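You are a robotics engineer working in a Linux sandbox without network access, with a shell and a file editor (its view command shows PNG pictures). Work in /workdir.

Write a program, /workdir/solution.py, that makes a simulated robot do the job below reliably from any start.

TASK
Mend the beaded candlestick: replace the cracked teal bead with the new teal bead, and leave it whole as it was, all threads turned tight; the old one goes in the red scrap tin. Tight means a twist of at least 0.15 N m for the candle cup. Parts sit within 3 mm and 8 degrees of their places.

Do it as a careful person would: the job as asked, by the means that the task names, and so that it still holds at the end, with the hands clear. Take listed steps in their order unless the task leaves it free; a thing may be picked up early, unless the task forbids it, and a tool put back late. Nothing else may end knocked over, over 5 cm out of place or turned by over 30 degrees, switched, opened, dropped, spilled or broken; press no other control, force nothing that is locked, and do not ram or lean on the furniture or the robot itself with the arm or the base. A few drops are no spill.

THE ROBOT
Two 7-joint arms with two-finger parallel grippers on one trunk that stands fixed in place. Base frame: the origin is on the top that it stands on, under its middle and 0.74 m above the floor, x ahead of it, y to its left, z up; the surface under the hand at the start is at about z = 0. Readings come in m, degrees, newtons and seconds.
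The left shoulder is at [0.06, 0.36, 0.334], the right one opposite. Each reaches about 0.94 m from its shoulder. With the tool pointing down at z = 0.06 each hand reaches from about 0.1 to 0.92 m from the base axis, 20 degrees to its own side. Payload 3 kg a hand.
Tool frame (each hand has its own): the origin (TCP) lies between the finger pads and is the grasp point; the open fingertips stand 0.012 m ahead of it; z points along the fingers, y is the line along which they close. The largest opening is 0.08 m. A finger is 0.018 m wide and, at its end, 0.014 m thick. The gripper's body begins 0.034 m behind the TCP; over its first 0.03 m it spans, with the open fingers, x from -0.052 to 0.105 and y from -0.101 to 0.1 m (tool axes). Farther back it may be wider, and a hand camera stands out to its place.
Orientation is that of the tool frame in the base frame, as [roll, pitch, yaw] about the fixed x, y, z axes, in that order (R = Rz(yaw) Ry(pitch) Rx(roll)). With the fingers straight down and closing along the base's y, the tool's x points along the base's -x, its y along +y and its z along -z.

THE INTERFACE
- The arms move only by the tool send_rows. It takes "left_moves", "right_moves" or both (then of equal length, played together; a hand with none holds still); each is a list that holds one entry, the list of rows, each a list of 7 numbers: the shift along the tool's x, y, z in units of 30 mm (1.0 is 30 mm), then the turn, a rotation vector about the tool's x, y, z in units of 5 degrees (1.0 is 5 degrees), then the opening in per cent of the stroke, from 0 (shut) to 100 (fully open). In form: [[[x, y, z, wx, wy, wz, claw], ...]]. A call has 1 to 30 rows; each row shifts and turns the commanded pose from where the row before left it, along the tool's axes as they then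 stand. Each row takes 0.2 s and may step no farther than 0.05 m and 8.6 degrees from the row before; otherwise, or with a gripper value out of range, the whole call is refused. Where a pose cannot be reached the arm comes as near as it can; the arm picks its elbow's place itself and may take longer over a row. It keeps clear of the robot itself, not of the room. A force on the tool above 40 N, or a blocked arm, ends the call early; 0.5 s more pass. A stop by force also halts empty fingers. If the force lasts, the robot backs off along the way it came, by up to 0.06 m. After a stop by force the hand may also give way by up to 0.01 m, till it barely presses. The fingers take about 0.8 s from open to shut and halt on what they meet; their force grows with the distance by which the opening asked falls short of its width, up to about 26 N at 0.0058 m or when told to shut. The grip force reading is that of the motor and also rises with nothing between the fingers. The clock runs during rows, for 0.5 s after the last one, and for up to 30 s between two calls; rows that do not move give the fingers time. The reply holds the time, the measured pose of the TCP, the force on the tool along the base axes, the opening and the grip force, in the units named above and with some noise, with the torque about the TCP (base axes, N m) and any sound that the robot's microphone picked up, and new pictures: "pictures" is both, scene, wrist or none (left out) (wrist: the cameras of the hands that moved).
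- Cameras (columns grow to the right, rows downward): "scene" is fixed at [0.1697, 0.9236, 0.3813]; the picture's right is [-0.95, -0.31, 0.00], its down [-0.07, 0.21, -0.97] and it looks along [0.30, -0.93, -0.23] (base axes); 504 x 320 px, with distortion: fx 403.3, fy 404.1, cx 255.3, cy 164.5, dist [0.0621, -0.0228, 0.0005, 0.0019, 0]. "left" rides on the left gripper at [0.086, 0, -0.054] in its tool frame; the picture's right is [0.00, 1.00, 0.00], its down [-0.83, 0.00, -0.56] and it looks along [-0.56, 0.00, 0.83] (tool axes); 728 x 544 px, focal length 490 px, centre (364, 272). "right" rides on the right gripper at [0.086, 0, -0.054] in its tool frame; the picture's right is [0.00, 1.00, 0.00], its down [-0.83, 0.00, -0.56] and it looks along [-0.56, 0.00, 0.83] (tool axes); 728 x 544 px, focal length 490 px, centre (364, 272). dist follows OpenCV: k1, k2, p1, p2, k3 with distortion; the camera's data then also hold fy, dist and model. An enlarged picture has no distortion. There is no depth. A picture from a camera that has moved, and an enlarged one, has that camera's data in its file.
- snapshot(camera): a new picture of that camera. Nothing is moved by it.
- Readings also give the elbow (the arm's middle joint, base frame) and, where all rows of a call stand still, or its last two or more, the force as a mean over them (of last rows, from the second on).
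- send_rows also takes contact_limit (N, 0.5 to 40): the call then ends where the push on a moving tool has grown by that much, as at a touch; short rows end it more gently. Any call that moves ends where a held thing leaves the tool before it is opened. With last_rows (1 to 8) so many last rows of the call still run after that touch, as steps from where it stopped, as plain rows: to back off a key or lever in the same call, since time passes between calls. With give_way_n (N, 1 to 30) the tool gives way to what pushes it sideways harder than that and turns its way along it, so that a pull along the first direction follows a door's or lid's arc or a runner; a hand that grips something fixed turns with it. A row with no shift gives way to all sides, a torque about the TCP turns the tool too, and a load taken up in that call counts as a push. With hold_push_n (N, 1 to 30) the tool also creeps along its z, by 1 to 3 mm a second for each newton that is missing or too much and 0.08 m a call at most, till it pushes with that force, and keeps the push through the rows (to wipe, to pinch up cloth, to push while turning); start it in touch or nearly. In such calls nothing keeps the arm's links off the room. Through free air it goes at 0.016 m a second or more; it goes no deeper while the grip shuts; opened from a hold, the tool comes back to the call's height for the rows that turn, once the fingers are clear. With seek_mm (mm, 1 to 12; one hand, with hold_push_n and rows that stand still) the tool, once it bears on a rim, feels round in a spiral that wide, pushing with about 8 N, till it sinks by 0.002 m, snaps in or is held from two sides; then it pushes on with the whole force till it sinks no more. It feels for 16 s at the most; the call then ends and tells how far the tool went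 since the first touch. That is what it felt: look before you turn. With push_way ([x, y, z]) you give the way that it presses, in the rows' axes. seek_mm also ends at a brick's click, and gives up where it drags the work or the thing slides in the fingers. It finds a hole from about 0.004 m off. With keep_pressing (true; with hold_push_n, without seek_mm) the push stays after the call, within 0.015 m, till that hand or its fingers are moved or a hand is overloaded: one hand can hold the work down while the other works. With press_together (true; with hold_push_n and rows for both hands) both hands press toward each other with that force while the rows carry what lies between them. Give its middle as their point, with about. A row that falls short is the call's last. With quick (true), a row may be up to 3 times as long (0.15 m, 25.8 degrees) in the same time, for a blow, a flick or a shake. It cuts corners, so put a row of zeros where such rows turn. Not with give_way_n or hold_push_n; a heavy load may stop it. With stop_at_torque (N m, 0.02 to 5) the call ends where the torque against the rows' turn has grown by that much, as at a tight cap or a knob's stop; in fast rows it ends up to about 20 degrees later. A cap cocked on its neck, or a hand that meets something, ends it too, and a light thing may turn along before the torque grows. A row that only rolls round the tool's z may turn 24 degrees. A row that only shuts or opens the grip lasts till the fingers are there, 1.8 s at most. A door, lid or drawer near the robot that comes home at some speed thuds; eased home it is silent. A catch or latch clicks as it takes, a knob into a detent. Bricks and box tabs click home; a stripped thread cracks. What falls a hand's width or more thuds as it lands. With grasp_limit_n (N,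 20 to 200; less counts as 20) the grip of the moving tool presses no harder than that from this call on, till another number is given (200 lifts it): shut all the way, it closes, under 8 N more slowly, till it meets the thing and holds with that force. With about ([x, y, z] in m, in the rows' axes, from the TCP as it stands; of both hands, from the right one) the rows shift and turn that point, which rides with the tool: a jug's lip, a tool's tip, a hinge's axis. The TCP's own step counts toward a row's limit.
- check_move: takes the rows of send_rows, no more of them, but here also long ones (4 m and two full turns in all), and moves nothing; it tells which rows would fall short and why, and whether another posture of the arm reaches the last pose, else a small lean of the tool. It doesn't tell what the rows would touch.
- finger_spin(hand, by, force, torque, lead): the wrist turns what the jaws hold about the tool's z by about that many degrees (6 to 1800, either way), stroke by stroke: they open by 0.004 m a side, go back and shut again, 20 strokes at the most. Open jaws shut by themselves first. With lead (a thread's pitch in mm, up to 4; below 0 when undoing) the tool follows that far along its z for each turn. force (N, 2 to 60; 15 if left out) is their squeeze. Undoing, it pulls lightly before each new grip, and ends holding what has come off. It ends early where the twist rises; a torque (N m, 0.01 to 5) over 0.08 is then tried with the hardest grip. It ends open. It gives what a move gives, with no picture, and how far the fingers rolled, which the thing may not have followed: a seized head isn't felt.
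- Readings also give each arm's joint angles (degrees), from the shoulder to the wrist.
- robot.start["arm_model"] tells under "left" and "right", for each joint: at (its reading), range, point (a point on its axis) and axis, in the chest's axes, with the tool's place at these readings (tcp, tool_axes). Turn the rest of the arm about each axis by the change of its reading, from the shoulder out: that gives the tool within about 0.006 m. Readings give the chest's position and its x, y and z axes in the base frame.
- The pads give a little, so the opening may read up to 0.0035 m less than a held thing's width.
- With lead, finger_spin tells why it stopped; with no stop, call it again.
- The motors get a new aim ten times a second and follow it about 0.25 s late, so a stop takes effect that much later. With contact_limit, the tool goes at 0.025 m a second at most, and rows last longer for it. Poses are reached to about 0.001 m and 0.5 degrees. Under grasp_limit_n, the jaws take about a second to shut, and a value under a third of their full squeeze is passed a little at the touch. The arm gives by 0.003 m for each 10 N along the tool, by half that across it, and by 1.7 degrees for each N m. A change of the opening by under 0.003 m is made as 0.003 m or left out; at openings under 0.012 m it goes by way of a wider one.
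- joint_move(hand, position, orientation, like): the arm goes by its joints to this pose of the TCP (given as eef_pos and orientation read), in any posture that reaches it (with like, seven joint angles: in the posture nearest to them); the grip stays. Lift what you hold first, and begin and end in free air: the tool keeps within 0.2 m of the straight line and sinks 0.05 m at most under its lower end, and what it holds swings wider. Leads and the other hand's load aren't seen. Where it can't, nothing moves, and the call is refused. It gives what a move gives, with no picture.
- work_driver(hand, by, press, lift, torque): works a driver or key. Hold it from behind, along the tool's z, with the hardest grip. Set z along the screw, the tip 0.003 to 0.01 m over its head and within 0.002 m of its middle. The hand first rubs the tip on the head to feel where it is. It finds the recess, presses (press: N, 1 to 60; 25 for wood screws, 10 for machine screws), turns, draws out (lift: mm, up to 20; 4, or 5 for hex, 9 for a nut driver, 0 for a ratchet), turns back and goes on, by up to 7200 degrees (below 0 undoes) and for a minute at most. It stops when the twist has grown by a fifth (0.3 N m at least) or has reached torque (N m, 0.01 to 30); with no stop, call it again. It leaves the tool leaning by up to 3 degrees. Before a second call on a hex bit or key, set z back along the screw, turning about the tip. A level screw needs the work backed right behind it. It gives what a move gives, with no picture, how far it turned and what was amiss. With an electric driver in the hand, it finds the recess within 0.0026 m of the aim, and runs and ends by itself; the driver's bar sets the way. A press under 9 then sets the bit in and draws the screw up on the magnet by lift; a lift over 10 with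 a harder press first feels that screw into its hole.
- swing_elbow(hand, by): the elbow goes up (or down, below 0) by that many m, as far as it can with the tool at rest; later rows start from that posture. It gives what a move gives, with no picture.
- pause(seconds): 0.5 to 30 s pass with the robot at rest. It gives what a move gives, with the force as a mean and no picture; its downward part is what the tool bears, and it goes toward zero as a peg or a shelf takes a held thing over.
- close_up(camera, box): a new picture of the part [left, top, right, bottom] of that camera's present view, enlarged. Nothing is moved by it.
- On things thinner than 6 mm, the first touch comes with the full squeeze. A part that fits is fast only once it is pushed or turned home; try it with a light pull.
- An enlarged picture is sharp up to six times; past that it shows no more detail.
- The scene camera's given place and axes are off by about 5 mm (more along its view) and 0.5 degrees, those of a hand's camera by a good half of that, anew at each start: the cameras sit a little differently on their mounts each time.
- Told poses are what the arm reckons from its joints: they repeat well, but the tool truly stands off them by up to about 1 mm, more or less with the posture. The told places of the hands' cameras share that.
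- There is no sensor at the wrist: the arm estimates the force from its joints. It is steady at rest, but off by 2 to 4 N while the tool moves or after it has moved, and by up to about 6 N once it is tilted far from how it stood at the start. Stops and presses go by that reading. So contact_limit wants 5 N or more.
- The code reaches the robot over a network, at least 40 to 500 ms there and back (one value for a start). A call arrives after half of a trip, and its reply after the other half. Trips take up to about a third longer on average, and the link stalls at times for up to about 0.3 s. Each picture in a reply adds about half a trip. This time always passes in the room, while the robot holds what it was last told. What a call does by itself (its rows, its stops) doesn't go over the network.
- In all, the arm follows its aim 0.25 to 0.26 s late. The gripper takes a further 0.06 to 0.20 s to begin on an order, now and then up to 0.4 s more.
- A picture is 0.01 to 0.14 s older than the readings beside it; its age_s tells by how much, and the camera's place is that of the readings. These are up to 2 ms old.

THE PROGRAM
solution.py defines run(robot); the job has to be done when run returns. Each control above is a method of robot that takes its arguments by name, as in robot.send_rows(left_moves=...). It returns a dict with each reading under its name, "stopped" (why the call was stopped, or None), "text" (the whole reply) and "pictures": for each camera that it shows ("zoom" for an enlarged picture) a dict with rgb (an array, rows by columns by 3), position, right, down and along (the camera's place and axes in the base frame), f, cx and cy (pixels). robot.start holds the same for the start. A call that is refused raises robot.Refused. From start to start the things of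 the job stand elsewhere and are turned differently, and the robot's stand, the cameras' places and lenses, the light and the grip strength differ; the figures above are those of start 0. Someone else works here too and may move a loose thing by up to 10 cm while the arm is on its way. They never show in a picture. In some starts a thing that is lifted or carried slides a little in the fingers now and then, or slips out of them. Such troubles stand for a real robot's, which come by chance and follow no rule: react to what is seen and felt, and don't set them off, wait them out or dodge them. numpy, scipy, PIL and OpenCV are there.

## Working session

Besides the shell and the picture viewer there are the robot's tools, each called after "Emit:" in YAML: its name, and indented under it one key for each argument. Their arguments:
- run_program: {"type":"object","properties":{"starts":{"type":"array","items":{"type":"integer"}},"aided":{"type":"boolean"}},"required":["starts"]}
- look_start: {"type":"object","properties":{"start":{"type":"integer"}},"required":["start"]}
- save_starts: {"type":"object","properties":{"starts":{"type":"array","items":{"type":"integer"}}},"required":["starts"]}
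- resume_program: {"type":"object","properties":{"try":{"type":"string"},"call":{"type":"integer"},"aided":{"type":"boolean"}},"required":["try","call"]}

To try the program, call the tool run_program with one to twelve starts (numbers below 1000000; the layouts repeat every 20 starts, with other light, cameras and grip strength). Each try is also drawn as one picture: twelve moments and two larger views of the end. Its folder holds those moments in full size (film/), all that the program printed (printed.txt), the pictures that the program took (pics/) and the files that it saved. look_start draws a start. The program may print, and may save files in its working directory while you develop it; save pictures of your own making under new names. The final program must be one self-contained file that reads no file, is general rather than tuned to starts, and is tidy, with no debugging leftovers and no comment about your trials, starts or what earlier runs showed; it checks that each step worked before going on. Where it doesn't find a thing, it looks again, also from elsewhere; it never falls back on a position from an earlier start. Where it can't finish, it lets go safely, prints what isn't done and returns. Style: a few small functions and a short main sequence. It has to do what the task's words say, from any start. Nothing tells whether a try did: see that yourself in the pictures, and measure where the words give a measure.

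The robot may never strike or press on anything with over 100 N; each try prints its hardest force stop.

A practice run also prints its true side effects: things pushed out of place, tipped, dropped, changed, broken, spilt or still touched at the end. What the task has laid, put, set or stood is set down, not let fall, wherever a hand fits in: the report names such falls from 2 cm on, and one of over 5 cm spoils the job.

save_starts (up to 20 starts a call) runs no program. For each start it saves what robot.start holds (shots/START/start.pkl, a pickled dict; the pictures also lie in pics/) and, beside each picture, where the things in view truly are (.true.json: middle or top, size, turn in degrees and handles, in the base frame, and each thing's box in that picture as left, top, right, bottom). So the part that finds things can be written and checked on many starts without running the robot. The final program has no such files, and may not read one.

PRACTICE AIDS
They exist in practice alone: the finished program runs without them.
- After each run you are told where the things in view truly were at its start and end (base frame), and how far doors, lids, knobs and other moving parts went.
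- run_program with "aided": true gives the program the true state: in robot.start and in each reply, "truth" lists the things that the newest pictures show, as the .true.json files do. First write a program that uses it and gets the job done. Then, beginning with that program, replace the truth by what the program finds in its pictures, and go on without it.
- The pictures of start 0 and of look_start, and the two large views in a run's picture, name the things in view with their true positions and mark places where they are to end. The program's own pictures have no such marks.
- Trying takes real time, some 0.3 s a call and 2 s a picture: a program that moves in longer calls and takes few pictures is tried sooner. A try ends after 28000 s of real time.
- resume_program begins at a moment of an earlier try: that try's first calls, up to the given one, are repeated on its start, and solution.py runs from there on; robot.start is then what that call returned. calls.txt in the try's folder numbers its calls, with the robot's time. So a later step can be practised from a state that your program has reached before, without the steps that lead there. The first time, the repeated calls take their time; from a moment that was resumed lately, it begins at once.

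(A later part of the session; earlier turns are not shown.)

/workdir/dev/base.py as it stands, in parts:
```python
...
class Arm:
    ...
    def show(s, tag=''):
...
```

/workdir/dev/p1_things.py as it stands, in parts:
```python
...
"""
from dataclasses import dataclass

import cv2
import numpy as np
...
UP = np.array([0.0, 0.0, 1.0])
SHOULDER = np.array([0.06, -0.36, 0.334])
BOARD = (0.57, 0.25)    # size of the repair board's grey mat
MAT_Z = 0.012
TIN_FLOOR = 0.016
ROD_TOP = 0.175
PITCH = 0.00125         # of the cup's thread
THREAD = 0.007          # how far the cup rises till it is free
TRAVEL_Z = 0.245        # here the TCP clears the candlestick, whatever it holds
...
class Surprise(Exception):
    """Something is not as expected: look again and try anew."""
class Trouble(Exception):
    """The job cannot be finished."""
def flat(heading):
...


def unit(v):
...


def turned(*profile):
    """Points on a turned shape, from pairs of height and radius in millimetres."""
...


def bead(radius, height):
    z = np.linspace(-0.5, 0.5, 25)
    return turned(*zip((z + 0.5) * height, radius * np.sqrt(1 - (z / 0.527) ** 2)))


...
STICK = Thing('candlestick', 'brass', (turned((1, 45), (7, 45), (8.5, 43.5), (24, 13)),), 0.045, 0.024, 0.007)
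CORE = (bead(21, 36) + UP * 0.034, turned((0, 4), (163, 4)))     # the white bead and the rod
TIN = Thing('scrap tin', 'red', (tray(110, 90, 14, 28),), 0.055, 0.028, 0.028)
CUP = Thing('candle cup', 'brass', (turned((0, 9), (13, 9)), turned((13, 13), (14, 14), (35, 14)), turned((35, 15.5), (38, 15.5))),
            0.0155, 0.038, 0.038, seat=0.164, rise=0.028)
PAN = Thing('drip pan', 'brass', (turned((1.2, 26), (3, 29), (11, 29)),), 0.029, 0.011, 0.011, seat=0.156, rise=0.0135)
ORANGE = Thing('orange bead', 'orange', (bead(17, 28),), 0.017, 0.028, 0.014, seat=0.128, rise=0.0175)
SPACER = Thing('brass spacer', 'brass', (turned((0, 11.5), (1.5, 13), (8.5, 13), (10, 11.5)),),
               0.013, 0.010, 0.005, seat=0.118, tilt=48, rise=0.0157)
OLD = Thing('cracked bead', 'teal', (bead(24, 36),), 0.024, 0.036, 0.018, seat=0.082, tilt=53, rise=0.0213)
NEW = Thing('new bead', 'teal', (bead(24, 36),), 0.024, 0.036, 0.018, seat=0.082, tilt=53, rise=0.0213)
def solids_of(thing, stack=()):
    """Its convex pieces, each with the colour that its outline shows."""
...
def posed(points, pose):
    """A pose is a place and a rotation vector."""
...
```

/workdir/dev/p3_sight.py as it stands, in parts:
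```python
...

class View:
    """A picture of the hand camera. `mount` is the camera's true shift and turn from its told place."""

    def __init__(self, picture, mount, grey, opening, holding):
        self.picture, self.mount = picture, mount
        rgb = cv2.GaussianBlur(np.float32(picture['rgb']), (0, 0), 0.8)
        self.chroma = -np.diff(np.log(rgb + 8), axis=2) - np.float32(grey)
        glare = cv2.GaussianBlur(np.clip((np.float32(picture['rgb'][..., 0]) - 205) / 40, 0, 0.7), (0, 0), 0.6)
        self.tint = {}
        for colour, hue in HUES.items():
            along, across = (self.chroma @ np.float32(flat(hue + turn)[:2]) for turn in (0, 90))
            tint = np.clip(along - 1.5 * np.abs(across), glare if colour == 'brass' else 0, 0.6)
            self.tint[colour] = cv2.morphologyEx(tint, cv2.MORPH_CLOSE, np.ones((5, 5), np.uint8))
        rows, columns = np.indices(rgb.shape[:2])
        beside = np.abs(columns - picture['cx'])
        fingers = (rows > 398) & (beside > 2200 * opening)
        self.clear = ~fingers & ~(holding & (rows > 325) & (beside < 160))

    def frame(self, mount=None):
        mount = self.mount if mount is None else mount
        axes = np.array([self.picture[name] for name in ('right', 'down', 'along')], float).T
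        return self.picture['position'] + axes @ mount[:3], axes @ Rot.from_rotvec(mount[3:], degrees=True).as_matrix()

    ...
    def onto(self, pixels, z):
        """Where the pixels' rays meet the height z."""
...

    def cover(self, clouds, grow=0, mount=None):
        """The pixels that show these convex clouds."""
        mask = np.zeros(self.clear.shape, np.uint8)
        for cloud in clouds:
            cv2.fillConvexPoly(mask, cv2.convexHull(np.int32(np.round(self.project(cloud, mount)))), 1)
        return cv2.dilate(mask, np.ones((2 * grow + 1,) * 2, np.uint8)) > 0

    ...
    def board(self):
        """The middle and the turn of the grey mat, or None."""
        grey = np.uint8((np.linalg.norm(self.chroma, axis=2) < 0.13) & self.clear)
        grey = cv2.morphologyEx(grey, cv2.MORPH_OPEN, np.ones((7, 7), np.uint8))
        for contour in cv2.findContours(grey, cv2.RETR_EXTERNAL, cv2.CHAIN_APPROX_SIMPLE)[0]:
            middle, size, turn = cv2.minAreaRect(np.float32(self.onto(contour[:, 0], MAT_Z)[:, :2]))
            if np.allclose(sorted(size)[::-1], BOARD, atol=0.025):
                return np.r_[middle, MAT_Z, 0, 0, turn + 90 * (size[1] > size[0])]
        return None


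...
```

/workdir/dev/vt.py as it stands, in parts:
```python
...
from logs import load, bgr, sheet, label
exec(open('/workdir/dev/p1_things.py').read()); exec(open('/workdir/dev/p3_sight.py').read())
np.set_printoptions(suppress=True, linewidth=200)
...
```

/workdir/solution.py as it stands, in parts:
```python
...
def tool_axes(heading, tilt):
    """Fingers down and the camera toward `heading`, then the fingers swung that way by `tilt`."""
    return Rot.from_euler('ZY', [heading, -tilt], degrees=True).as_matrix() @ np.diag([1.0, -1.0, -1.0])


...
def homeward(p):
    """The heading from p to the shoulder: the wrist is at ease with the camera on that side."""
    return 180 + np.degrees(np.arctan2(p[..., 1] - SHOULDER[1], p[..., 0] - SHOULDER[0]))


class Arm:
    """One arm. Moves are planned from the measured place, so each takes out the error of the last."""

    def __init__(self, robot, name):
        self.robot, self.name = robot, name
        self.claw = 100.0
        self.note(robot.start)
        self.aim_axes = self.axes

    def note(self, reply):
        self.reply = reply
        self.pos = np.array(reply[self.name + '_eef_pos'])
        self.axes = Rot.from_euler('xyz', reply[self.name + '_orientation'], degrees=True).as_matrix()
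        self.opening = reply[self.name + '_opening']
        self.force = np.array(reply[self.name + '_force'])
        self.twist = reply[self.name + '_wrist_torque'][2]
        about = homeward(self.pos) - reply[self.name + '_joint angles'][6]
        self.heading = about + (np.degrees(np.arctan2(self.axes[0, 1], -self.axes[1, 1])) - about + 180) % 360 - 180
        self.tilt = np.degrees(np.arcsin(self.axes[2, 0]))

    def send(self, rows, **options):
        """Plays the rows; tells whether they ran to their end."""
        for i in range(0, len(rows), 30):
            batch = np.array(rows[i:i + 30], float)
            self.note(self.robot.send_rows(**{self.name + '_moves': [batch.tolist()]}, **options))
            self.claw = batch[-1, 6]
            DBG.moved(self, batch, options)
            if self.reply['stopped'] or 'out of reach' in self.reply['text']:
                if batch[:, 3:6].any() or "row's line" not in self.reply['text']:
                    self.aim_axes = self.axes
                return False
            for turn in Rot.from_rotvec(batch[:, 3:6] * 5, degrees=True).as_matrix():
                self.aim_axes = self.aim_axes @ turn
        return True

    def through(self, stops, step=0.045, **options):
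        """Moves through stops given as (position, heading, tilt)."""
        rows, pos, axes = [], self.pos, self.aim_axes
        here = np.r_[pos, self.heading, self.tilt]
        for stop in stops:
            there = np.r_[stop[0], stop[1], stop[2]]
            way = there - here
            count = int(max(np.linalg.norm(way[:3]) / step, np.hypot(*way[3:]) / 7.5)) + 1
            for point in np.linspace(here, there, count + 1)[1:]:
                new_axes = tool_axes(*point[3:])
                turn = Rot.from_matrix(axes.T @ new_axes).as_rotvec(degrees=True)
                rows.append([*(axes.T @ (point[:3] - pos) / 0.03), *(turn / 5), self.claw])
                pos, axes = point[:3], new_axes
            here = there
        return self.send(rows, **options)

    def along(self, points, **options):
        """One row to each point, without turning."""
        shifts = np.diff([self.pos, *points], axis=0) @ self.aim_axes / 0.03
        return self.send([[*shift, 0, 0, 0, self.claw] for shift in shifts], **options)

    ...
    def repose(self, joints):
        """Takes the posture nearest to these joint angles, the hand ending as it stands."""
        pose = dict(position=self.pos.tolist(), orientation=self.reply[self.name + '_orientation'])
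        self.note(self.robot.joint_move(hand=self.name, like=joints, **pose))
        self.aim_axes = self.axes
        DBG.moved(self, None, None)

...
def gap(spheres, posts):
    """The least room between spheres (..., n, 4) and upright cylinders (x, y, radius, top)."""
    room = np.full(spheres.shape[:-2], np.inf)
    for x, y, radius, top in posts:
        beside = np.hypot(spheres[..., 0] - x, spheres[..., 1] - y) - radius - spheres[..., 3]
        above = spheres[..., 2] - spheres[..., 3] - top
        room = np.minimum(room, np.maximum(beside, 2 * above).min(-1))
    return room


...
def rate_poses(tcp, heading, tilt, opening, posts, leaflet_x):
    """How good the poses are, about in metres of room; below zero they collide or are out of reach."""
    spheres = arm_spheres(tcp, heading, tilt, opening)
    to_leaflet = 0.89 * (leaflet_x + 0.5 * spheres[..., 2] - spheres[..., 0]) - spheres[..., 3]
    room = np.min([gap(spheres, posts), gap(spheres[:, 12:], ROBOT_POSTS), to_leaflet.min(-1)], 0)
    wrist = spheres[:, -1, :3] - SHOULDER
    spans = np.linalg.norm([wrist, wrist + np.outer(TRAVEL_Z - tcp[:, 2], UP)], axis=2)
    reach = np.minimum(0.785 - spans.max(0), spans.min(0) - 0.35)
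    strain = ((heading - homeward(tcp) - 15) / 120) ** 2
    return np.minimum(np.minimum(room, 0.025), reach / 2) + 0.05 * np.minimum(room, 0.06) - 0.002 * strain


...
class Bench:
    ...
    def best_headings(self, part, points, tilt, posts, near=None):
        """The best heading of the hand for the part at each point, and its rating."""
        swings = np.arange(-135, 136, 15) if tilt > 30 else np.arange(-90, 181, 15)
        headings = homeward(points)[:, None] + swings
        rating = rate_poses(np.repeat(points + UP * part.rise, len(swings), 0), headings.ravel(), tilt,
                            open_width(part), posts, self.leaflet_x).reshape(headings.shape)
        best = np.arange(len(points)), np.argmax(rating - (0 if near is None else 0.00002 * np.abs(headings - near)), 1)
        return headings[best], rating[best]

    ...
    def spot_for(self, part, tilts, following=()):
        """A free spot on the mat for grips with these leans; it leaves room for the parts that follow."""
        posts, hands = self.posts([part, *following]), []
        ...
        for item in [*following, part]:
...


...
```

View /workdir/pics/sheet.png

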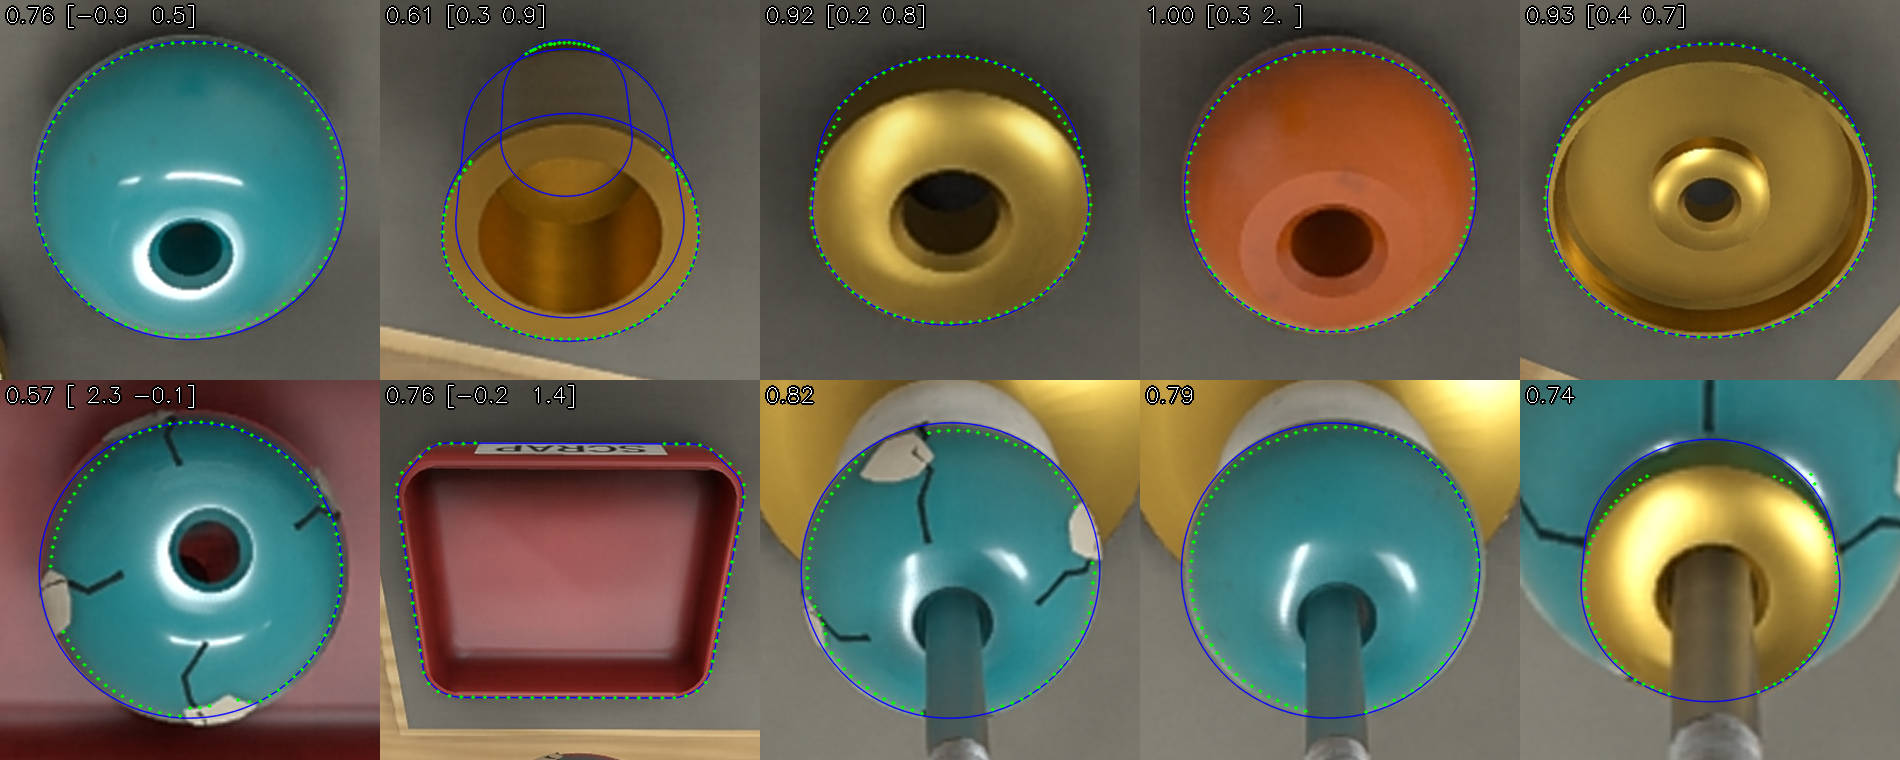

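```bash
cd /workdir/dev; python3 - <<'EOF'
s=open('p1_things.py').read()
s=s.replace('''def bead(radius, height):
    z = np.linspace(-0.5, 0.5, 25)
    return turned(*zip((z + 0.5) * height, radius * np.sqrt(1 - (z / 0.527) ** 2)))
''','''def bead(radius, height, end_radius):
    z = np.linspace(-1, 1, 25)
    return turned(*zip((z + 1) * height / 2, np.sqrt(radius ** 2 - z ** 2 * (radius ** 2 - end_radius ** 2))))
''')
s=s.replace("bead(21, 36)","bead(21, 36, 7)").replace("bead(17, 28)","bead(16.8, 28, 9)").replace("bead(24, 36)","bead(23.5, 36, 7)")
s=s.replace("from dataclasses import dataclass\n","from dataclasses import dataclass\nfrom itertools import chain, product\n")
s=s.replace("HUES =","LOOKOUTS = [(0.34, 0.09, 0.53), (0.34, -0.1, 0.53), (0.3, 0.22, 0.48), (0.5, 0.02, 0.5), (0.4, -0.3, 0.53)]\nHUES =")
s=s.replace("BOARD = (0.57, 0.25)    # size of the repair board's grey mat","BOARD = (0.58, 0.26)    # size of the repair board")
s+='''

def within(points, pose, size):
    """Whether the points lie in the rectangle of that pose and size."""
    local = (points - pose[:3]) @ flat(pose[5] + np.array([0, 90])).T
    return (np.abs(local) < np.divide(size, 2)).all(-1)
'''
open('p1_things.py','w').write(s)

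s=open('p3_sight.py').read()
s=s.replace("def __init__(self, picture, mount, grey, opening, holding):","def __init__(self, picture, mount, grey, hand):")
old=s[s.index("        rows, columns = np.indices"):s.index("    def frame(")]
s=s.replace(old,"        self.clear = ~self.cover(hand, grow=10)\n\n")
s=s.replace("mask = np.zeros(self.clear.shape, np.uint8)","mask = np.zeros(self.chroma.shape[:2], np.uint8)")
s=s.replace("picture['rgb'][..., 0]) - 205) / 40, 0, 0.7)","picture['rgb'][..., 1]) - 195) / 40, 0, 0.7)")
s=s.replace("BOARD, atol=0.025","BOARD, atol=0.035")
open('p3_sight.py','w').write(s)
EOF
cat > p2_arm.py <<'EOF'


def tool_axes(heading, tilt):
    """Fingers down and the camera toward `heading`, then the fingers swung that way by `tilt`."""
    return Rot.from_euler('ZY', [heading, -tilt], degrees=True).as_matrix() @ np.diag([1.0, -1.0, -1.0])


def homeward(p):
    """The heading from p to the shoulder: the wrist is at ease with the camera on that side."""
    return 180 + np.degrees(np.arctan2(p[..., 1] - SHOULDER[1], p[..., 0] - SHOULDER[0]))


def at_height(point, z):
    return np.r_[point[:2], z]


class Arm:
    """One arm. Moves are planned from the measured place, so each takes out the error of the last."""

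    def __init__(self, robot, name):
        self.robot, self.name = robot, name
        self.width = 0.08
        self.note(robot.start)
        self.aim_axes = self.axes

    def note(self, reply):
        self.reply = reply
        self.pos = np.array(reply[self.name + '_eef_pos'])
        self.axes = Rot.from_euler('xyz', reply[self.name + '_orientation'], degrees=True).as_matrix()
        self.joints = reply[self.name + '_joint angles']
        self.opening = reply[self.name + '_opening']
        self.twist = reply[self.name + '_wrist_torque'][2]
        about = homeward(self.pos) - self.joints[6]
        self.heading = about + (np.degrees(np.arctan2(self.axes[0, 1], -self.axes[1, 1])) - about + 180) % 360 - 180
        self.tilt = np.degrees(np.arcsin(self.axes[2, 0]))

    def send(self, steps, **options):
        """Plays steps given as (shift, turn) in the tool's axes; tells whether they ran to their end."""
        for i in range(0, len(steps), 30):
            shifts, turns = np.array(steps[i:i + 30], float).transpose(1, 0, 2)
            rows = np.c_[shifts / 0.03, turns / 5, np.full(len(turns), min(self.width / 0.0008, 100))]
            self.note(self.robot.send_rows(**{self.name + '_moves': [rows.tolist()]}, **options))
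            if self.reply['stopped'] or 'out of reach' in self.reply['text']:
                if turns.any() or "row's line" not in self.reply['text']:
                    self.aim_axes = self.axes
                if 'left the tool' in self.reply['text']:
                    raise Surprise('the part slipped from the fingers')
                return False
            for turn in Rot.from_rotvec(turns, degrees=True).as_matrix():
                self.aim_axes = self.aim_axes @ turn
        return True

    def through(self, *stops, step=0.045):
        """Moves through stops given as (position, heading, tilt)."""
        steps, pos, axes = [], self.pos, self.aim_axes
        here = np.r_[pos, self.heading, self.tilt]
        for stop in stops:
            there = np.hstack(stop)
            count = int(max(np.linalg.norm((there - here)[:3]) / step, np.hypot(*(there - here)[3:]) / 7.5)) + 1
            for point in np.linspace(here, there, count + 1)[1:]:
                new_axes = tool_axes(*point[3:])
                steps.append((axes.T @ (point[:3] - pos), Rot.from_matrix(axes.T @ new_axes).as_rotvec(degrees=True)))
                pos, axes = point[:3], new_axes
            here = there
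        return self.send(steps)

    def along(self, points, **options):
        """One row to each point, without turning."""
        return self.send([(shift, (0, 0, 0)) for shift in np.diff([self.pos, *points], axis=0) @ self.aim_axes], **options)

    def to(self, pos, step=0.025):
        return self.along(np.linspace(self.pos, pos, int(np.linalg.norm(pos - self.pos) / step) + 2)[1:])

    def lower(self, point, gentle=()):
        """Straight down to the point or to a touch, slowly near the `gentle` heights."""
        heights = [max(self.pos[2], point[2] + 0.001)]
        while heights[-1] > point[2]:
            slow = any(abs(heights[-1] - z) < 0.007 for z in gentle)
            heights.append(max(heights[-1] - (0.0013 if slow else 0.005), point[2]))
        return self.along([at_height(point, z) for z in heights], contact_limit=7)

    def repose(self, joints):
        """Takes the posture nearest to these joint angles, the hand ending as it stands."""
        try:
            self.note(self.robot.joint_move(hand=self.name, position=self.pos.tolist(), like=joints,
                                            orientation=self.reply[self.name + '_orientation']))
            self.aim_axes = self.axes
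        except self.robot.Refused:
            print('The', self.name, 'arm keeps its posture.')

    def rise(self):
        if self.pos[2] < TRAVEL_Z - 0.005:
            self.to(at_height(self.pos, TRAVEL_Z))

    def travel(self, pos, heading, tilt=0):
        """Up, then across at a safe height; on the way a twisted shoulder is set straight."""
        self.rise()
        if abs(self.joints[2]) > 60:
            self.through((np.array([0.33, 0.05, 0.33]), homeward(pos), 0))
            self.repose([55, 0, 0, 115, 0, 60, 0])
        return self.through((pos, heading, tilt))

    def grip(self, width, rows=1, **options):
        self.width = width
        return self.send([((0, 0, 0), (0, 0, 0))] * rows, **options)

    def twirl(self, down, turn, rest=0):
        """Turns the upright hand clockwise on its way down, then rests for some rows."""
        count = int(np.clip(abs(turn) / 5, 1, 10))
        return self.send([((0, 0, down / count), (0, 0, turn / count))] * count + [((0, 0, 0), (0, 0, 0))] * rest)

    def fingers(self):
        """Two boxes round the fingers, in the tool's axes."""
        box = np.array(list(product((-0.012, 0.012), self.opening / 2 + np.array([-0.002, 0.04]), (-0.034, 0.013))))
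        return [box, box * (1, -1, 1)]


def arm_spheres(tcp, heading, tilt, opening):
    """Forearm (the first twelve), hand and camera as spheres (x, y, z, radius) for n poses; the last is the wrist."""
    body = [(x, y, z, 0.012) for x in (-0.02, 0.02) for y in np.linspace(-0.092, 0.092, 9) for z in (-0.046, -0.067, -0.088)]
    fingers = [(0, side * (opening / 2 + out), z, radius) for side in (-1, 1)
               for out, z, radius in ((0.005, 0.002, 0.012), (0.012, -0.02, 0.015))]
    rest = [(0.095, 0, -0.065, 0.025), (0.06, 0, -0.08, 0.015), (0.045, 0.045, -0.125, 0.03), (0.045, -0.045, -0.125, 0.03),
            (0, 0, -0.13, 0.05), (0, 0, -0.25, 0.055), (0, 0, -0.207, 0.06)]
    local = np.array(body + fingers + rest)
    axes = Rot.from_euler('z', np.reshape(heading, (-1, 1)), degrees=True).as_matrix() @ tool_axes(0, tilt)
    hand = tcp[:, None] + local[:, :3] @ axes.transpose(0, 2, 1)
    wrist, along, forearm = hand[:, -1], axes[:, :, 2], []
    for lean in (-0.17, 0, 0.17):       # the arm picks its elbow's place itself
        to_elbow = unit(0.55 * (SHOULDER - wrist) + 0.22 * UP + lean * unit(np.cross(UP, SHOULDER - wrist)))
        side = unit(np.cross(along, to_elbow))
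        joint = wrist + 0.088 * np.cross(side, along)
        forearm += [joint + across * side + back * to_elbow for across in (0, 0.08) for back in (0, 0.09)]
    centres = np.concatenate([np.stack(forearm, 1), hand], 1)
    radii = np.broadcast_to(np.r_[np.full(len(forearm), 0.055), local[:, 3]], centres.shape[:2])
    return np.dstack([centres, radii])


def gap(spheres, posts):
    """The least room between spheres (..., n, 4) and upright cylinders (x, y, radius, top)."""
    room = np.full(spheres.shape[:-2], np.inf)
    for x, y, radius, top in posts:
        beside = np.hypot(spheres[..., 0] - x, spheres[..., 1] - y) - radius - spheres[..., 3]
        above = spheres[..., 2] - spheres[..., 3] - top
        room = np.minimum(room, np.maximum(beside, 2 * above).min(-1))
    return room


def open_width(part):
    return min(2 * part.radius + 0.02, 0.08)


class Bench:
    """What is known about where things stand, and where that leaves room for the hand."""

    ROBOT = [(0.06, 0.36, 0.12, 0.7), (0.06, -0.36, 0.11, 0.7), (0.0, 0.0, 0.04, 1.0), (0.02, 0.0, 0.07, 0.12)]

    def __init__(self):
        self.board = self.peg = None
        self.at = {}        # poses of the things that stand on their own
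        self.stack = [OLD, SPACER, ORANGE, PAN, CUP]

    def in_tin(self, point):
        return TIN in self.at and within(point[:3], self.at[TIN], (0.1, 0.08))

    def floor(self, thing, point):
        if thing is not TIN and self.in_tin(point):
            return TIN_FLOOR
        return MAT_Z if within(point[:3], self.board, BOARD) else 0.0

    def clouds(self, without=()):
        """The shapes of all that is known, the tin with room for what lies in it."""
        return [posed(cloud, pose) + UP * more for thing, pose in self.at.items() if thing not in without
                for _, cloud in solids_of(thing, self.stack) for more in ((0, 0.015) if thing is TIN else (0,))]

    def posts(self, without=()):
        """All that stands in the hand's way, as upright cylinders."""
        posts = [] if self.peg is None else [(*self.peg[:2], 0.004, 0.028)]
        for thing in (thing for thing in self.at if thing not in without):
            shape = [(thing.radius, self.at[thing][2] + thing.height)]
            if thing is STICK:
                shape = [(0.046, 0.028), (0.022, 0.082), (0.005, ROD_TOP)] + [(p.radius, p.seat + p.height) for p in self.stack]
            elif thing is TIN:
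                shape = [(0.068, 0.04), (0.045, 0.053)]
            posts += [(*self.at[thing][:2], *entry) for entry in shape]
        return posts

    def rate(self, tcp, heading, tilt, opening, posts):
        """How good the poses are, about in metres of room; below zero they collide or are out of reach."""
        spheres = arm_spheres(tcp, heading, tilt, opening)
        leaflet = self.board[0] + 0.155 + 0.5 * spheres[..., 2]       # it leans back behind the board
        to_leaflet = (0.89 * (leaflet - spheres[..., 0]) - spheres[..., 3]).min(-1)
        room = np.min([gap(spheres, posts), gap(spheres[:, 12:], self.ROBOT), to_leaflet], 0)
        wrist = spheres[:, -1, :3] - SHOULDER
        spans = np.linalg.norm([wrist, wrist + np.outer(TRAVEL_Z - tcp[:, 2], UP)], axis=2)
        reach = np.minimum(0.785 - spans.max(0), spans.min(0) - 0.35)
        strain = ((heading - homeward(tcp) - 15) / 120) ** 2
        return np.minimum(np.minimum(room, 0.025), reach / 2) + 0.05 * np.minimum(room, 0.06) - 0.002 * strain

    def best_headings(self, part, points, tilt, posts):
        """The best heading of the hand for the part at each point, and its rating."""
        swings = np.arange(-135, 136, 15) if tilt > 30 else np.arange(-90, 181, 15)
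        headings = homeward(points)[:, None] + swings
        tcp = np.repeat(points + UP * part.rise, len(swings), 0)
        rating = self.rate(tcp, headings.ravel(), tilt, open_width(part), posts).reshape(headings.shape)
        best = np.arange(len(points)), np.argmax(rating, 1)
        return headings[best], rating[best]

    def heading_for(self, part, point, tilt, without=()):
        headings, ratings = self.best_headings(part, point[None, :3], tilt, self.posts([part, *without]))
        return headings[0], ratings[0]

    def spot_for(self, part, tilts, following=()):
        """A free spot on the mat for grips with these leans; it leaves room for the parts that follow."""
        posts, hands = self.posts([part, *following]), []
        local = np.array(list(product(np.arange(-0.255, 0.256, 0.015), np.arange(-0.09, 0.091, 0.015), [0])))
        grid, to_edge = posed(local, self.board), (np.divide(BOARD, 2) - np.abs(local[:, :2])).min(1) - 0.005
        for item in [*following, part]:
            room = gap(np.c_[grid, np.full(len(grid), item.radius)][:, None], posts) - 0.008
            room = np.minimum(room, to_edge - item.radius)
            for hand in hands:
                room = np.minimum(room, [gap(hand, [(*s[:2], item.radius, MAT_Z + item.height)]) - 0.005 for s in grid])
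            spots, rating = grid[room > 0], room[room > 0] + 0.005
            for tilt in tilts if item is part else (0, item.tilt):
                headings, best = self.best_headings(item, spots, tilt, posts)
                rating = np.minimum(rating, best)
            k = np.argmax(rating - 0.01 * np.linalg.norm(spots - self.at[STICK][:3], axis=1))
            posts.append((*spots[k][:2], item.radius, MAT_Z + item.height))
            hands.append(arm_spheres(spots[k][None] + UP * item.rise, headings[k], tilt, open_width(item))[0])
        return spots[k]
EOF
cat > p4_job.py <<'EOF'


class Eye:
    """Finds things with the hand camera and keeps the bench up to date."""

    def __init__(self, robot, arm, bench):
        self.robot, self.arm, self.bench = robot, arm, bench
        self.mount, self.grey = np.zeros(6), None
        self.load = []      # the held part's shape in the tool's axes

    def look(self):
        picture = self.robot.snapshot(camera='right')['pictures']['right']
        if self.grey is None:
            self.grey = np.percentile(chroma_of(picture)[100:380, 150:580], 20, axis=(0, 1))
        hand = [self.arm.pos + cloud @ self.arm.axes.T for cloud in self.arm.fingers() + self.load]
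        return View(picture, self.mount, self.grey, hand)

    def hover(self, point, heading):
        """Looks down from over the point with the hand upright."""
        home = homeward(point)
        self.arm.travel(at_height(point, TRAVEL_Z), np.clip(heading, home - 70, home + 170))
        return self.look()

    def find(self, view, thing):
        """Seeks the thing where it was last seen, then all over the picture."""
        bench = self.bench
        hidden = view.cover(bench.clouds([thing, TIN] if thing is OLD else [thing]), grow=2)
        solids = solids_of(thing, [part for part in bench.stack if part is not CUP])
        turns = (0, 45, 90, 135) if thing is TIN else (0,)
        guesses = (np.r_[at_height(spot, bench.floor(thing, spot)), 0, 0, bench.board[5] + turn]
                   for spot in view.guesses(thing, hidden) for turn in turns)
        best = 0.45, None
        for guess in chain([bench.at[thing]] if thing in bench.at else [], guesses):
            pose, _, quality = fit([view], solids, guess, (0.02, 0.02, 0, 0, 0, 30 * (thing is TIN)), hidden)
            if quality > best[0] and pose[0] < bench.board[0] + 0.2:      # farther back are the leaflet's drawings
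                best = quality, pose
            if best[0] > 0.7:
                break
        if best[1] is not None:
            bench.at[thing] = best[1]
        return best[1] is not None

    def survey(self, things):
        """Looks down on the board from one place after another till the things are found."""
        for lookout in LOOKOUTS:
            self.arm.travel(np.array(lookout), 180, 27)
            view = self.look()
            board = view.board()
            self.bench.board = self.bench.board if board is None else board
            if self.bench.board is not None:
                things = [thing for thing in things if not self.find(view, thing)]
                if not things:
                    return
        raise Trouble('cannot find the ' + ' and the '.join(thing.name for thing in things))

    def confirm(self, view, thing):
        """Takes the thing's exact place from the view."""
        last = self.bench.at[thing]
        if not self.find(view, thing) or np.linalg.norm((self.bench.at[thing] - last)[:2]) > 0.02:
            raise Surprise(f'the {thing.name} is not where it was')
        return self.bench.at[thing]

    def strays(self, view):
        """Whether anything shows on the board where nothing should be."""
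        tinted = (np.max(list(view.tint.values()), 0) > 0.35) & view.clear & ~view.cover(self.bench.clouds(), grow=12)
        return within(view.onto(np.argwhere(tinted)[:, ::-1], MAT_Z), self.bench.board, np.subtract(BOARD, 0.03)).sum() > 200

    def lift_of(self, view, part):
        """How far the part stands over its seat on the rod; None if it is not on the rod."""
        seat = np.r_[self.bench.at[STICK][:2], part.seat, 0, 0, 0]
        if part is not CUP:
            return 0.0 if fit([view], solids_of(part), seat, (0.001, 0.001), reaches=(5, 3))[2] > 0.22 else None
        pan = view.cover([PAN.pieces[0] + at_height(seat, PAN.seat)], grow=1)
        seat[2] += THREAD / 2
        pose, _, quality = fit([view], solids_of(CUP)[2:], seat, (0.0001, 0.0001, 0.005), pan, (18, 6, 3))
        return pose[2] - CUP.seat if quality > 0.3 else None

    def calibrate(self):
        """Finds how the camera sits on the hand from three views of the whole candlestick."""
        views = []
        for swing in (150, 40, -70):
            views.append(self.hover(self.bench.at[STICK], homeward(self.bench.at[STICK]) + swing))
            last = self.bench.at[STICK]
            pose, _, quality = fit(views[-1:], solids_of(STICK, self.bench.stack), last, CALIBRATION, reaches=(30, 10, 3))
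            if quality < 0.5:
                raise Surprise('the candlestick is not where it was')
            self.bench.at[STICK] = pose
        pose, mount, quality = fit(views, solids_of(STICK, self.bench.stack), pose, CALIBRATION, reaches=(30, 10, 3, 3))
        if quality < 0.65:
            raise Surprise('the views of the candlestick disagree')
        self.bench.at[STICK], self.mount = pose, mount


def grip_point(part, base, heading, tilt):
    """Where the TCP holds a part whose underside is at `base`."""
    return base[:3] + UP * part.rise - flat(heading) * 0.004 * np.sin(np.radians(tilt))


class Job:
    def __init__(self, robot):
        self.robot, self.arm, self.bench = robot, Arm(robot, 'right'), Bench()
        self.eye = Eye(robot, self.arm, self.bench)
        self.things = [STICK, TIN, NEW, PAN, OLD, ORANGE, CUP, SPACER]
        self.held, self.held_tilt, self.wary = None, 0, True

    def do(self, step, *args):
        """Runs a step; after a surprise it finds out how things stand and tries the step anew."""
        for attempt in range(6):
            self.wary = attempt < 3
            try:
                if attempt:
                    self.take_stock()
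                return step(*args)
            except Surprise as surprise:
                print(f'Looking again: {surprise}.')
        raise Trouble('no success after several tries')

    def take_stock(self):
        bench = self.bench
        if self.held and self.arm.opening < self.arm.width + 0.002:
            self.let_go()
        self.eye.survey([thing for thing in self.things if thing in bench.at])
        for part in [p for p in self.things if p not in bench.at and p not in bench.stack and p is not self.held]:
            view = self.eye.hover(bench.at[STICK], homeward(bench.at[STICK]))
            self.eye.confirm(view, STICK)
            if self.eye.lift_of(view, part) is None:
                self.eye.survey([part])
            else:
                bench.stack.append(part)

    def come_over(self, point, heading, thing=None):
        """Hovers over the point and makes sure that all stands as was thought."""
        view = self.eye.hover(point, heading)
        self.check_grip()
        if thing:
            self.eye.confirm(view, thing)
        if self.wary and self.eye.strays(view):
            raise Surprise('something has been moved')
        return view

    def descend(self, point, heading, tilt):
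        """Turns the hand at a safe height, then goes straight down to the point."""
        if not (self.arm.through((at_height(point, TRAVEL_Z), heading, tilt)) and self.arm.to(point)):
            raise Surprise('the hand cannot get there')

    def reach(self, point):
        """The last of the way down to a grip, feeling for anything in the way."""
        for _ in range(2):
            if self.arm.lower(point) or self.arm.pos[2] < point[2] + 0.003:
                self.arm.to(point)
                return
            self.arm.to(self.arm.pos + UP * 0.004)
        raise Surprise('something is in the way of the fingers')

    def touch_down(self, point):
        """Lowers the held part till it bears, which should be with the TCP about at the point."""
        for _ in range(2):
            self.arm.lower(point - UP * 0.005, gentle=[point[2]])
            self.check_grip()
            if self.arm.pos[2] < point[2] + 0.01:
                return
            self.arm.to(self.arm.pos + UP * 0.004)
        raise Surprise(f'something is in the way of the {self.held.name}')

    def grasp(self, part, base):
        arm, bench = self.arm, self.bench
        arm.grip(2 * part.radius - 0.009, grasp_limit_n=24)
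        bench.at.pop(part, None)
        bench.stack = [other for other in bench.stack if other is not part]
        self.held, self.held_tilt = part, round(arm.tilt)
        self.eye.load = [(piece + base[:3] - arm.pos) @ arm.axes for piece in part.pieces]
        if abs(arm.opening - 2 * part.radius + 0.002) > 0.004:
            self.let_go()
            raise Surprise(f'the fingers did not get the {part.name}')

    def check_grip(self):
        if self.held and self.arm.opening < self.arm.width + 0.002:
            raise Surprise(f'the {self.held.name} is no longer in the fingers')

    def let_go(self):
        part, self.held, self.eye.load = self.held, None, []
        self.arm.grip(2 * part.radius + 0.012)

    def prepare(self):
        """Puts the idle left arm out of the way and finds everything."""
        left = Arm(self.robot, 'left')
        left.to(np.array([0.30, 0.66, 0.52]), step=0.04)
        left.repose([20, -30, -70, 120, -30, 85, -40])
        self.eye.survey([STICK, TIN, NEW])
        self.bench.peg = self.bench.at[NEW]     # the new bead stands on a peg
        self.do(self.eye.calibrate)
        self.eye.survey([STICK, TIN, NEW])

    def take_off(self, part):
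        """Draws the topmost part off the rod."""
        arm, bench = self.arm, self.bench
        seat = part.seat + THREAD * (part is CUP)
        heading, _ = bench.heading_for(part, at_height(bench.at[STICK], seat), part.tilt, [STICK])
        self.come_over(bench.at[STICK], heading, STICK)
        base = at_height(bench.at[STICK], seat)
        point = grip_point(part, base, heading, part.tilt)
        arm.width = open_width(part)
        self.descend(at_height(point, max(point[2] + 0.03, 0.2)), heading, part.tilt)
        self.reach(point - UP * 0.0025 * (part is SPACER))
        self.grasp(part, base)
        arm.to(at_height(arm.pos, ROD_TOP + 0.012 + part.rise), step=0.008)
        self.check_grip()

    def pick(self, part):
        """Picks up a standing part, if there is room with the lean that the rod asks for."""
        arm, bench = self.arm, self.bench
        options = [(*bench.heading_for(part, bench.at[part], tilt), tilt) for tilt in (part.tilt, 0, 25, -15)]
        heading, _, tilt = next((option for option in options if option[1] > 0.008), max(options, key=lambda o: o[1]))
        arm.width = open_width(part)
        self.come_over(bench.at[part], heading, part)
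        self.descend(grip_point(part, bench.at[part], heading, tilt) + UP * 0.06, heading, tilt)
        base = self.eye.confirm(self.eye.look(), part)
        point = grip_point(part, base, heading, tilt)
        arm.to(point + UP * (part.height + 0.003))
        self.reach(point)
        self.grasp(part, base)
        arm.to(point + UP * 0.04, step=0.012)
        self.check_grip()

    def take(self, part):
        if part in self.bench.stack:
            self.take_off(part)
        elif part is not self.held:
            self.pick(part)

    def set_down(self, following=()):
        """Stands the held part on a free spot of the mat."""
        part, tilt, bench = self.held, self.held_tilt, self.bench
        spot = bench.spot_for(part, {tilt, part.tilt}, following)
        heading, _ = bench.heading_for(part, spot, tilt)
        self.come_over(spot, heading)
        point = grip_point(part, spot, heading, tilt)
        self.descend(point + UP * 0.03, heading, tilt)
        self.touch_down(point)
        self.let_go()
        self.arm.to(point + UP * 0.06)
        bench.at[part] = np.r_[spot, 0, 0, 0]
        self.eye.confirm(self.eye.look(), part)

    def park(self, part):
        if part not in self.bench.at:
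            self.take(part)
            self.set_down([other for other in self.bench.stack if other.tilt > part.tilt and other is not OLD])

    def scrap(self):
        """Lays the cracked bead in the tin, the fingers closing along its length."""
        arm, bench = self.arm, self.bench
        while OLD not in bench.at or not bench.in_tin(bench.at[OLD]):
            self.take(OLD)
            lowest = homeward(bench.at[TIN]) - 60
            heading = lowest + (bench.at[TIN][5] + 90 - lowest) % 180
            self.come_over(bench.at[TIN], heading, TIN)
            point = at_height(bench.at[TIN], TIN_FLOOR + 0.026)
            self.descend(point + UP * 0.05, heading, 20)
            self.touch_down(point)
            self.let_go()
            arm.to(point + UP * 0.08)
            if not self.eye.find(self.eye.look(), OLD):
                raise Surprise('the cracked bead does not show in the tin')
        self.things.remove(OLD)
        del bench.at[OLD]

    def thread(self, part):
        """Puts the part on the rod and down to its seat."""
        arm, bench = self.arm, self.bench
        if part in bench.stack:
            return
        self.take(part)
        if abs(self.held_tilt - part.tilt) > 3:
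            self.set_down()
            self.pick(part)
        seat = part.seat + THREAD * (part is CUP)
        heading, _ = bench.heading_for(part, at_height(bench.at[STICK], seat), part.tilt, [STICK])
        self.come_over(bench.at[STICK], heading, STICK)
        point = grip_point(part, at_height(bench.at[STICK], seat), heading, part.tilt)
        tip = ROD_TOP + part.rise
        self.descend(at_height(point, tip + 0.015), heading, part.tilt)
        arm.lower(point - UP * 0.005, gentle=[tip, point[2]])
        if arm.pos[2] > point[2] + 0.002:
            arm.grip(arm.width, rows=2, hold_push_n=5, seek_mm=5, push_way=(arm.aim_axes.T @ -UP).tolist())
        if arm.pos[2] > point[2] + 0.004:
            arm.lower(at_height(arm.pos, point[2] - 0.005), gentle=[point[2]])
        self.check_grip()
        if abs(arm.pos[2] - point[2] - 0.002) > 0.006:
            raise Surprise(f'the {part.name} did not come to its seat')
        self.let_go()
        view = self.eye.hover(bench.at[STICK], heading)
        self.eye.confirm(view, STICK)
        if self.eye.lift_of(view, part) is None:
            raise Surprise(f'the {part.name} does not show on the rod')
        bench.stack.append(part)

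    def cup_lift(self):
        """Looks at the cup: how far it stands over its tight place."""
        stick = self.bench.at[STICK]
        lift = self.eye.lift_of(self.come_over(stick, homeward(stick) - 70, STICK), CUP)
        if lift is None:
            self.bench.stack.remove(CUP)
            raise Surprise('the cup does not show on the rod')
        return lift

    def round_cup(self, lift, swing):
        """Brings the open fingers round the cup."""
        point = at_height(self.bench.at[STICK], CUP.seat + lift + CUP.rise)
        self.arm.width = 0.042
        self.descend(point + UP * 0.028, homeward(point) + swing, 0)
        self.reach(point)

    def stroke(self, turn, push, sink=0.0):
        """Grips the cup, presses, turns it clockwise and goes back open, `sink` lower. Gives the twist that it took."""
        arm = self.arm
        arm.grip(0, grasp_limit_n=200)
        gripped = abs(arm.opening - 2 * CUP.radius + 0.002) < 0.004
        went = gripped and arm.twirl(push, 0) and arm.twirl(max(sink, 0), turn, rest=2)
        loaded = arm.twist
        arm.grip(0.042, rows=3)
        twist = loaded - arm.twist
        if not (went and arm.twirl(min(sink, 0) - push, -turn)):
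            raise Surprise('the cup cannot be turned')
        return twist

    def unscrew(self):
        lift = self.cup_lift()
        self.round_cup(lift, -70)
        for k in range(int((THREAD - lift + PITCH) / PITCH * 1.5 + 1)):
            self.stroke(-240, 0.0035 if k == 0 else 0, -0.0007)
        if self.cup_lift() < THREAD - 0.0012:
            raise Surprise('the cup has not come free')

    def screw(self):
        """Runs the cup nearly home by eye, then tightens it by feel, pressing so that the foot stays put."""
        self.thread(CUP)
        for _ in range(5):
            lift = self.cup_lift()
            if lift < 0.0006:
                break
            turn = (0.85 * lift - 0.0002) / PITCH * 360
            count = int(turn / 240) + 1
            self.round_cup(lift, 170)
            for _ in range(count):
                self.stroke(turn / count, 0.0015, turn / count / 360 * PITCH)
        self.round_cup(lift, 40)
        for _ in range(16):
            twist = self.stroke(30, 0.0045)
            if twist > 0.17:
                self.stroke(np.clip((0.27 - twist) * 300, 10, 30), 0.0045)
                break
        if twist < 0.17 or self.cup_lift() > 0.001:
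            raise Surprise('the cup is not tight')

    def withdraw(self):
        """Sets down what is still held and takes the hand away."""
        try:
            self.wary = False
            if self.held and self.arm.opening > self.arm.width + 0.002:
                self.set_down()
        except Surprise:
            print('The part in the hand may not stand on the mat.')
        self.arm.travel(np.array(LOOKOUTS[0]), 180, 27)


def run(robot):
    job = Job(robot)
    steps = [('unscrew the cup', job.unscrew)]
    steps += [(f'take off the {part.name}', job.park, part) for part in (CUP, PAN, ORANGE, SPACER)]
    steps += [('lay the cracked bead in the tin', job.scrap)]
    steps += [(f'put on the {part.name}', job.thread, part) for part in (NEW, SPACER, ORANGE, PAN)]
    steps += [('screw the cup on tight', job.screw)]
    try:
        job.prepare()
        while steps:
            job.do(*steps[0][1:])
            steps.pop(0)
        print('The candlestick is mended.')
    except (Trouble, robot.Refused) as trouble:
        print(f'Stopped: {trouble}. Not done:', ', '.join(step[0] for step in steps))
    job.withdraw()
EOF
python3 - <<'EOF'
s=open('p3_sight.py').read()
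s=s.replace('''        rgb = cv2.GaussianBlur(np.float32(picture['rgb']), (0, 0), 0.8)
        self.chroma = -np.diff(np.log(rgb + 8), axis=2) - np.float32(grey)
''','''        self.chroma = chroma_of(picture) - np.float32(grey)
''')
s=s.replace('''class View:''','''def chroma_of(picture):
    """The logarithms of red over green and green over blue; they hardly change with the light."""
    return -np.diff(np.log(cv2.GaussianBlur(np.float32(picture['rgb']), (0, 0), 0.8) + 8), axis=2)


class View:''')
open('p3_sight.py','w').write(s)
s=open('p1_things.py').read()
s=s.replace("HUES =","CALIBRATION = (0.02, 0.02, 0, 0, 0, 0, 0.003, 0.003, 0.003, 0.3, 0.3, 0.3)     # doubt in the pose and the mount\nHUES =")
open('p1_things.py','w').write(s)
EOF
cat > wrap.py <<'EOF'


# ---------------------------------------------------------------- practice only
import pickle as _pickle, re as _re, sys as _sys, traceback as _tb


class _Spy:
    def __init__(s, robot):
        s.robot, s.start, s.Refused = robot, robot.start, robot.Refused
        s.log, s.last, s.out, s.n, s.job = [], {}, open('debug.txt', 'w'), 0, None

    def where(s):
        f, names, part = _sys._getframe(2), [], ''
        while f:
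            me = f.f_locals.get('self')
            if isinstance(me, (Job, Eye)) and f.f_code.co_name not in ('do', 'look'):
                names.append(f.f_code.co_name)
                if isinstance(me, Job):
                    s.job = me
                if not part and isinstance(f.f_locals.get('part'), Thing):
                    part = f.f_locals['part'].name
            f = f.f_back
        return '.'.join(names[::-1]) + ' ' + part

    def changes(s, reply):
        txt = []
        for t in reply.get('truth') or []:
            c, n = t.get('centre') or t.get('top'), t['name']
            if 'leaflet' in n or 'white' in n or 'board' in n or (n == 'brass spacer' and abs(c[2] - 0.041) < 0.003):
                continue
            v, o = (tuple(int(round(x * 1000)) for x in c), t.get('tilt'), int(t['yaw'])), s.last.get(n)
            if o is None or v[0] != o[0] or o[1] != v[1] or abs(o[2] - v[2]) > 2:
                txt.append('%s %s t%s y%d' % (n.replace('candlestick ', '').replace('large ', '').replace('candle ', '').replace('drip ', '').replace('brass ', '').replace('red ', '').split()[0], ','.join(map(str, v[0])), v[1], v[2]))
                s.last[n] = v
        return ' | '.join(txt)

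    def say(s, *a):
        s.out.write(' '.join(map(str, a)) + '\n'); s.out.flush()

    def __getattr__(s, name):
        def call(**kw):
            tag = s.where()
            r = getattr(s.robot, name)(**kw)
            s.n += 1
            if name == 'snapshot':
                p = dict(r['pictures'][kw['camera']]); p['png'] = cv2.imencode('.png', p.pop('rgb')[..., ::-1])[1]
                j = s.job; a = j.arm
                s.log.append(dict(tag=tag, pic=p, pos=a.pos, axes=a.axes, heading=a.heading, tilt=a.tilt, opening=a.opening, time=a.reply['time_s'], truth=r.get('truth'), call=s.n,
                                  mount=j.eye.mount.copy(), grey=j.eye.grey, load=[c[::7] for c in j.eye.load], held=j.held and j.held.name, board=j.bench.board,
                                  at={k.name: v.copy() for k, v in j.bench.at.items()}, stack=[k.name for k in j.bench.stack]))
                s.say('%3d SHOT %d %s ~ %s' % (s.n, len(s.log) - 1, tag, s.changes(r)))
                return r
            side = 'left' if 'left_moves' in kw or kw.get('hand') == 'left' else 'right'
            f = lambda v, k=1: ' '.join(('%.' + str(k) + 'f') % x for x in v)
            t = ' / '.join(l for l in r['text'].split('\n') if l and not l.startswith(('left_', 'right_', 'chest', 'time_s', 'right joints', 'left joints', 'truth')))
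            t = _re.sub(r'stopped in row (\d+) \(right hand\): ', r'STOP\1 ', t).replace('the force on the tool changed by as much as was asked', 'touch')
            t = _re.sub(r'; the commanded pose now lies[^/]*', ' (line)', t).replace('; the commanded pose is now the measured one', ' (meas)')
            A = Rot.from_euler('xyz', r[side + '_orientation'], degrees=True).as_matrix()
            s.say('%3d t=%.0f %s %s[%s] h%.0f/%.0f F[%s] Tz%.2f op%.1f/%.0f q[%s] %s ~ %s' % (
                s.n, r['time_s'], tag, side[0], f(np.array(r[side + '_eef_pos']) * 1000), np.degrees(np.arctan2(A[0, 1], -A[1, 1])) % 360, np.degrees(np.arcsin(A[2, 0])),
                f(r[side + '_force'], 0), r[side + '_wrist_torque'][2], r[side + '_opening'] * 1000, r[side + '_finger_force'], f(r[side + '_joint angles'], 0), t[:300], s.changes(r)))
            return r
        return call


def _traced(cls, name, show):
    plain = getattr(cls, name)
    def traced(self, *a, **k):
        out = plain(self, *a, **k)
        _SPY.say('    #', name, show(self, out, *a))
        return out
    setattr(cls, name, traced)


_plain_run, _plain_fit, _plain_print, _Q = run, fit, print, []


def fit(*a, **k):
    out = _plain_fit(*a, **k); _Q.append(round(float(out[2]), 2)); return out


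def _qs():
    q = _Q[:]; del _Q[:]; return q


def print(*a):
    _plain_print(*a); _SPY.say('    !!', *a)


_traced(Eye, 'find', lambda e, out, view, t: '%s %s %s q%s' % (t.name, out, np.round(e.bench.at[t][:3] * 1000, 1) if t in e.bench.at else None, _qs()))
_traced(Eye, 'lift_of', lambda e, out, view, t: '%s %s q%s' % (t.name, out if out is None else round(out * 1000, 2), _qs()))
_traced(Eye, 'calibrate', lambda e, out: '%s %s q%s' % (np.round(e.mount[:3] * 1000, 1), e.mount[3:].round(2), _qs()))
_traced(Job, 'stroke', lambda j, out, turn, *a: 'turn %.0f twist %.2f' % (turn, out))
_traced(Bench, 'heading_for', lambda b, out, part, point, tilt, *a: '%s %s tilt %s: %.0f rating %.1f' % (part.name, np.round(point[:3] * 1000), tilt, out[0], out[1] * 1000))


def run(robot):
    global _SPY
    _SPY = _Spy(robot)
    try:
        (globals().get('_experiment') or _plain_run)(_SPY)
        _SPY.snapshot(camera='right')
    except Exception:
        _SPY.say(_tb.format_exc()); raise
    finally:
        _pickle.dump(_SPY.log, open('log.pkl', 'wb'))
EOF
cat > build.sh <<'EOF'
#!/bin/bash
# build.sh final | debug [experiment.py]
cd /workdir/dev
cat p1_things.py p2_arm.py p3_sight.py p4_job.py > final.py
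if [ "$1" = final ]; then cp final.py ../solution.py; else cat final.py wrap.py $2 > ../solution.py; fi
python3 -c "import ast;ast.parse(open('/workdir/solution.py').read())"; wc -l final.py
EOF
chmod +x build.sh
cat > x5.py <<'EOF'


def _experiment(robot):
    job = Job(robot)
    job.prepare()
    job.cup_lift()
EOF
./build.sh debug x5.py; python3 -m pyflakes final.py 2>&1 | head
```

```text
842 final.py
python3.13: No module named pyflakes
```

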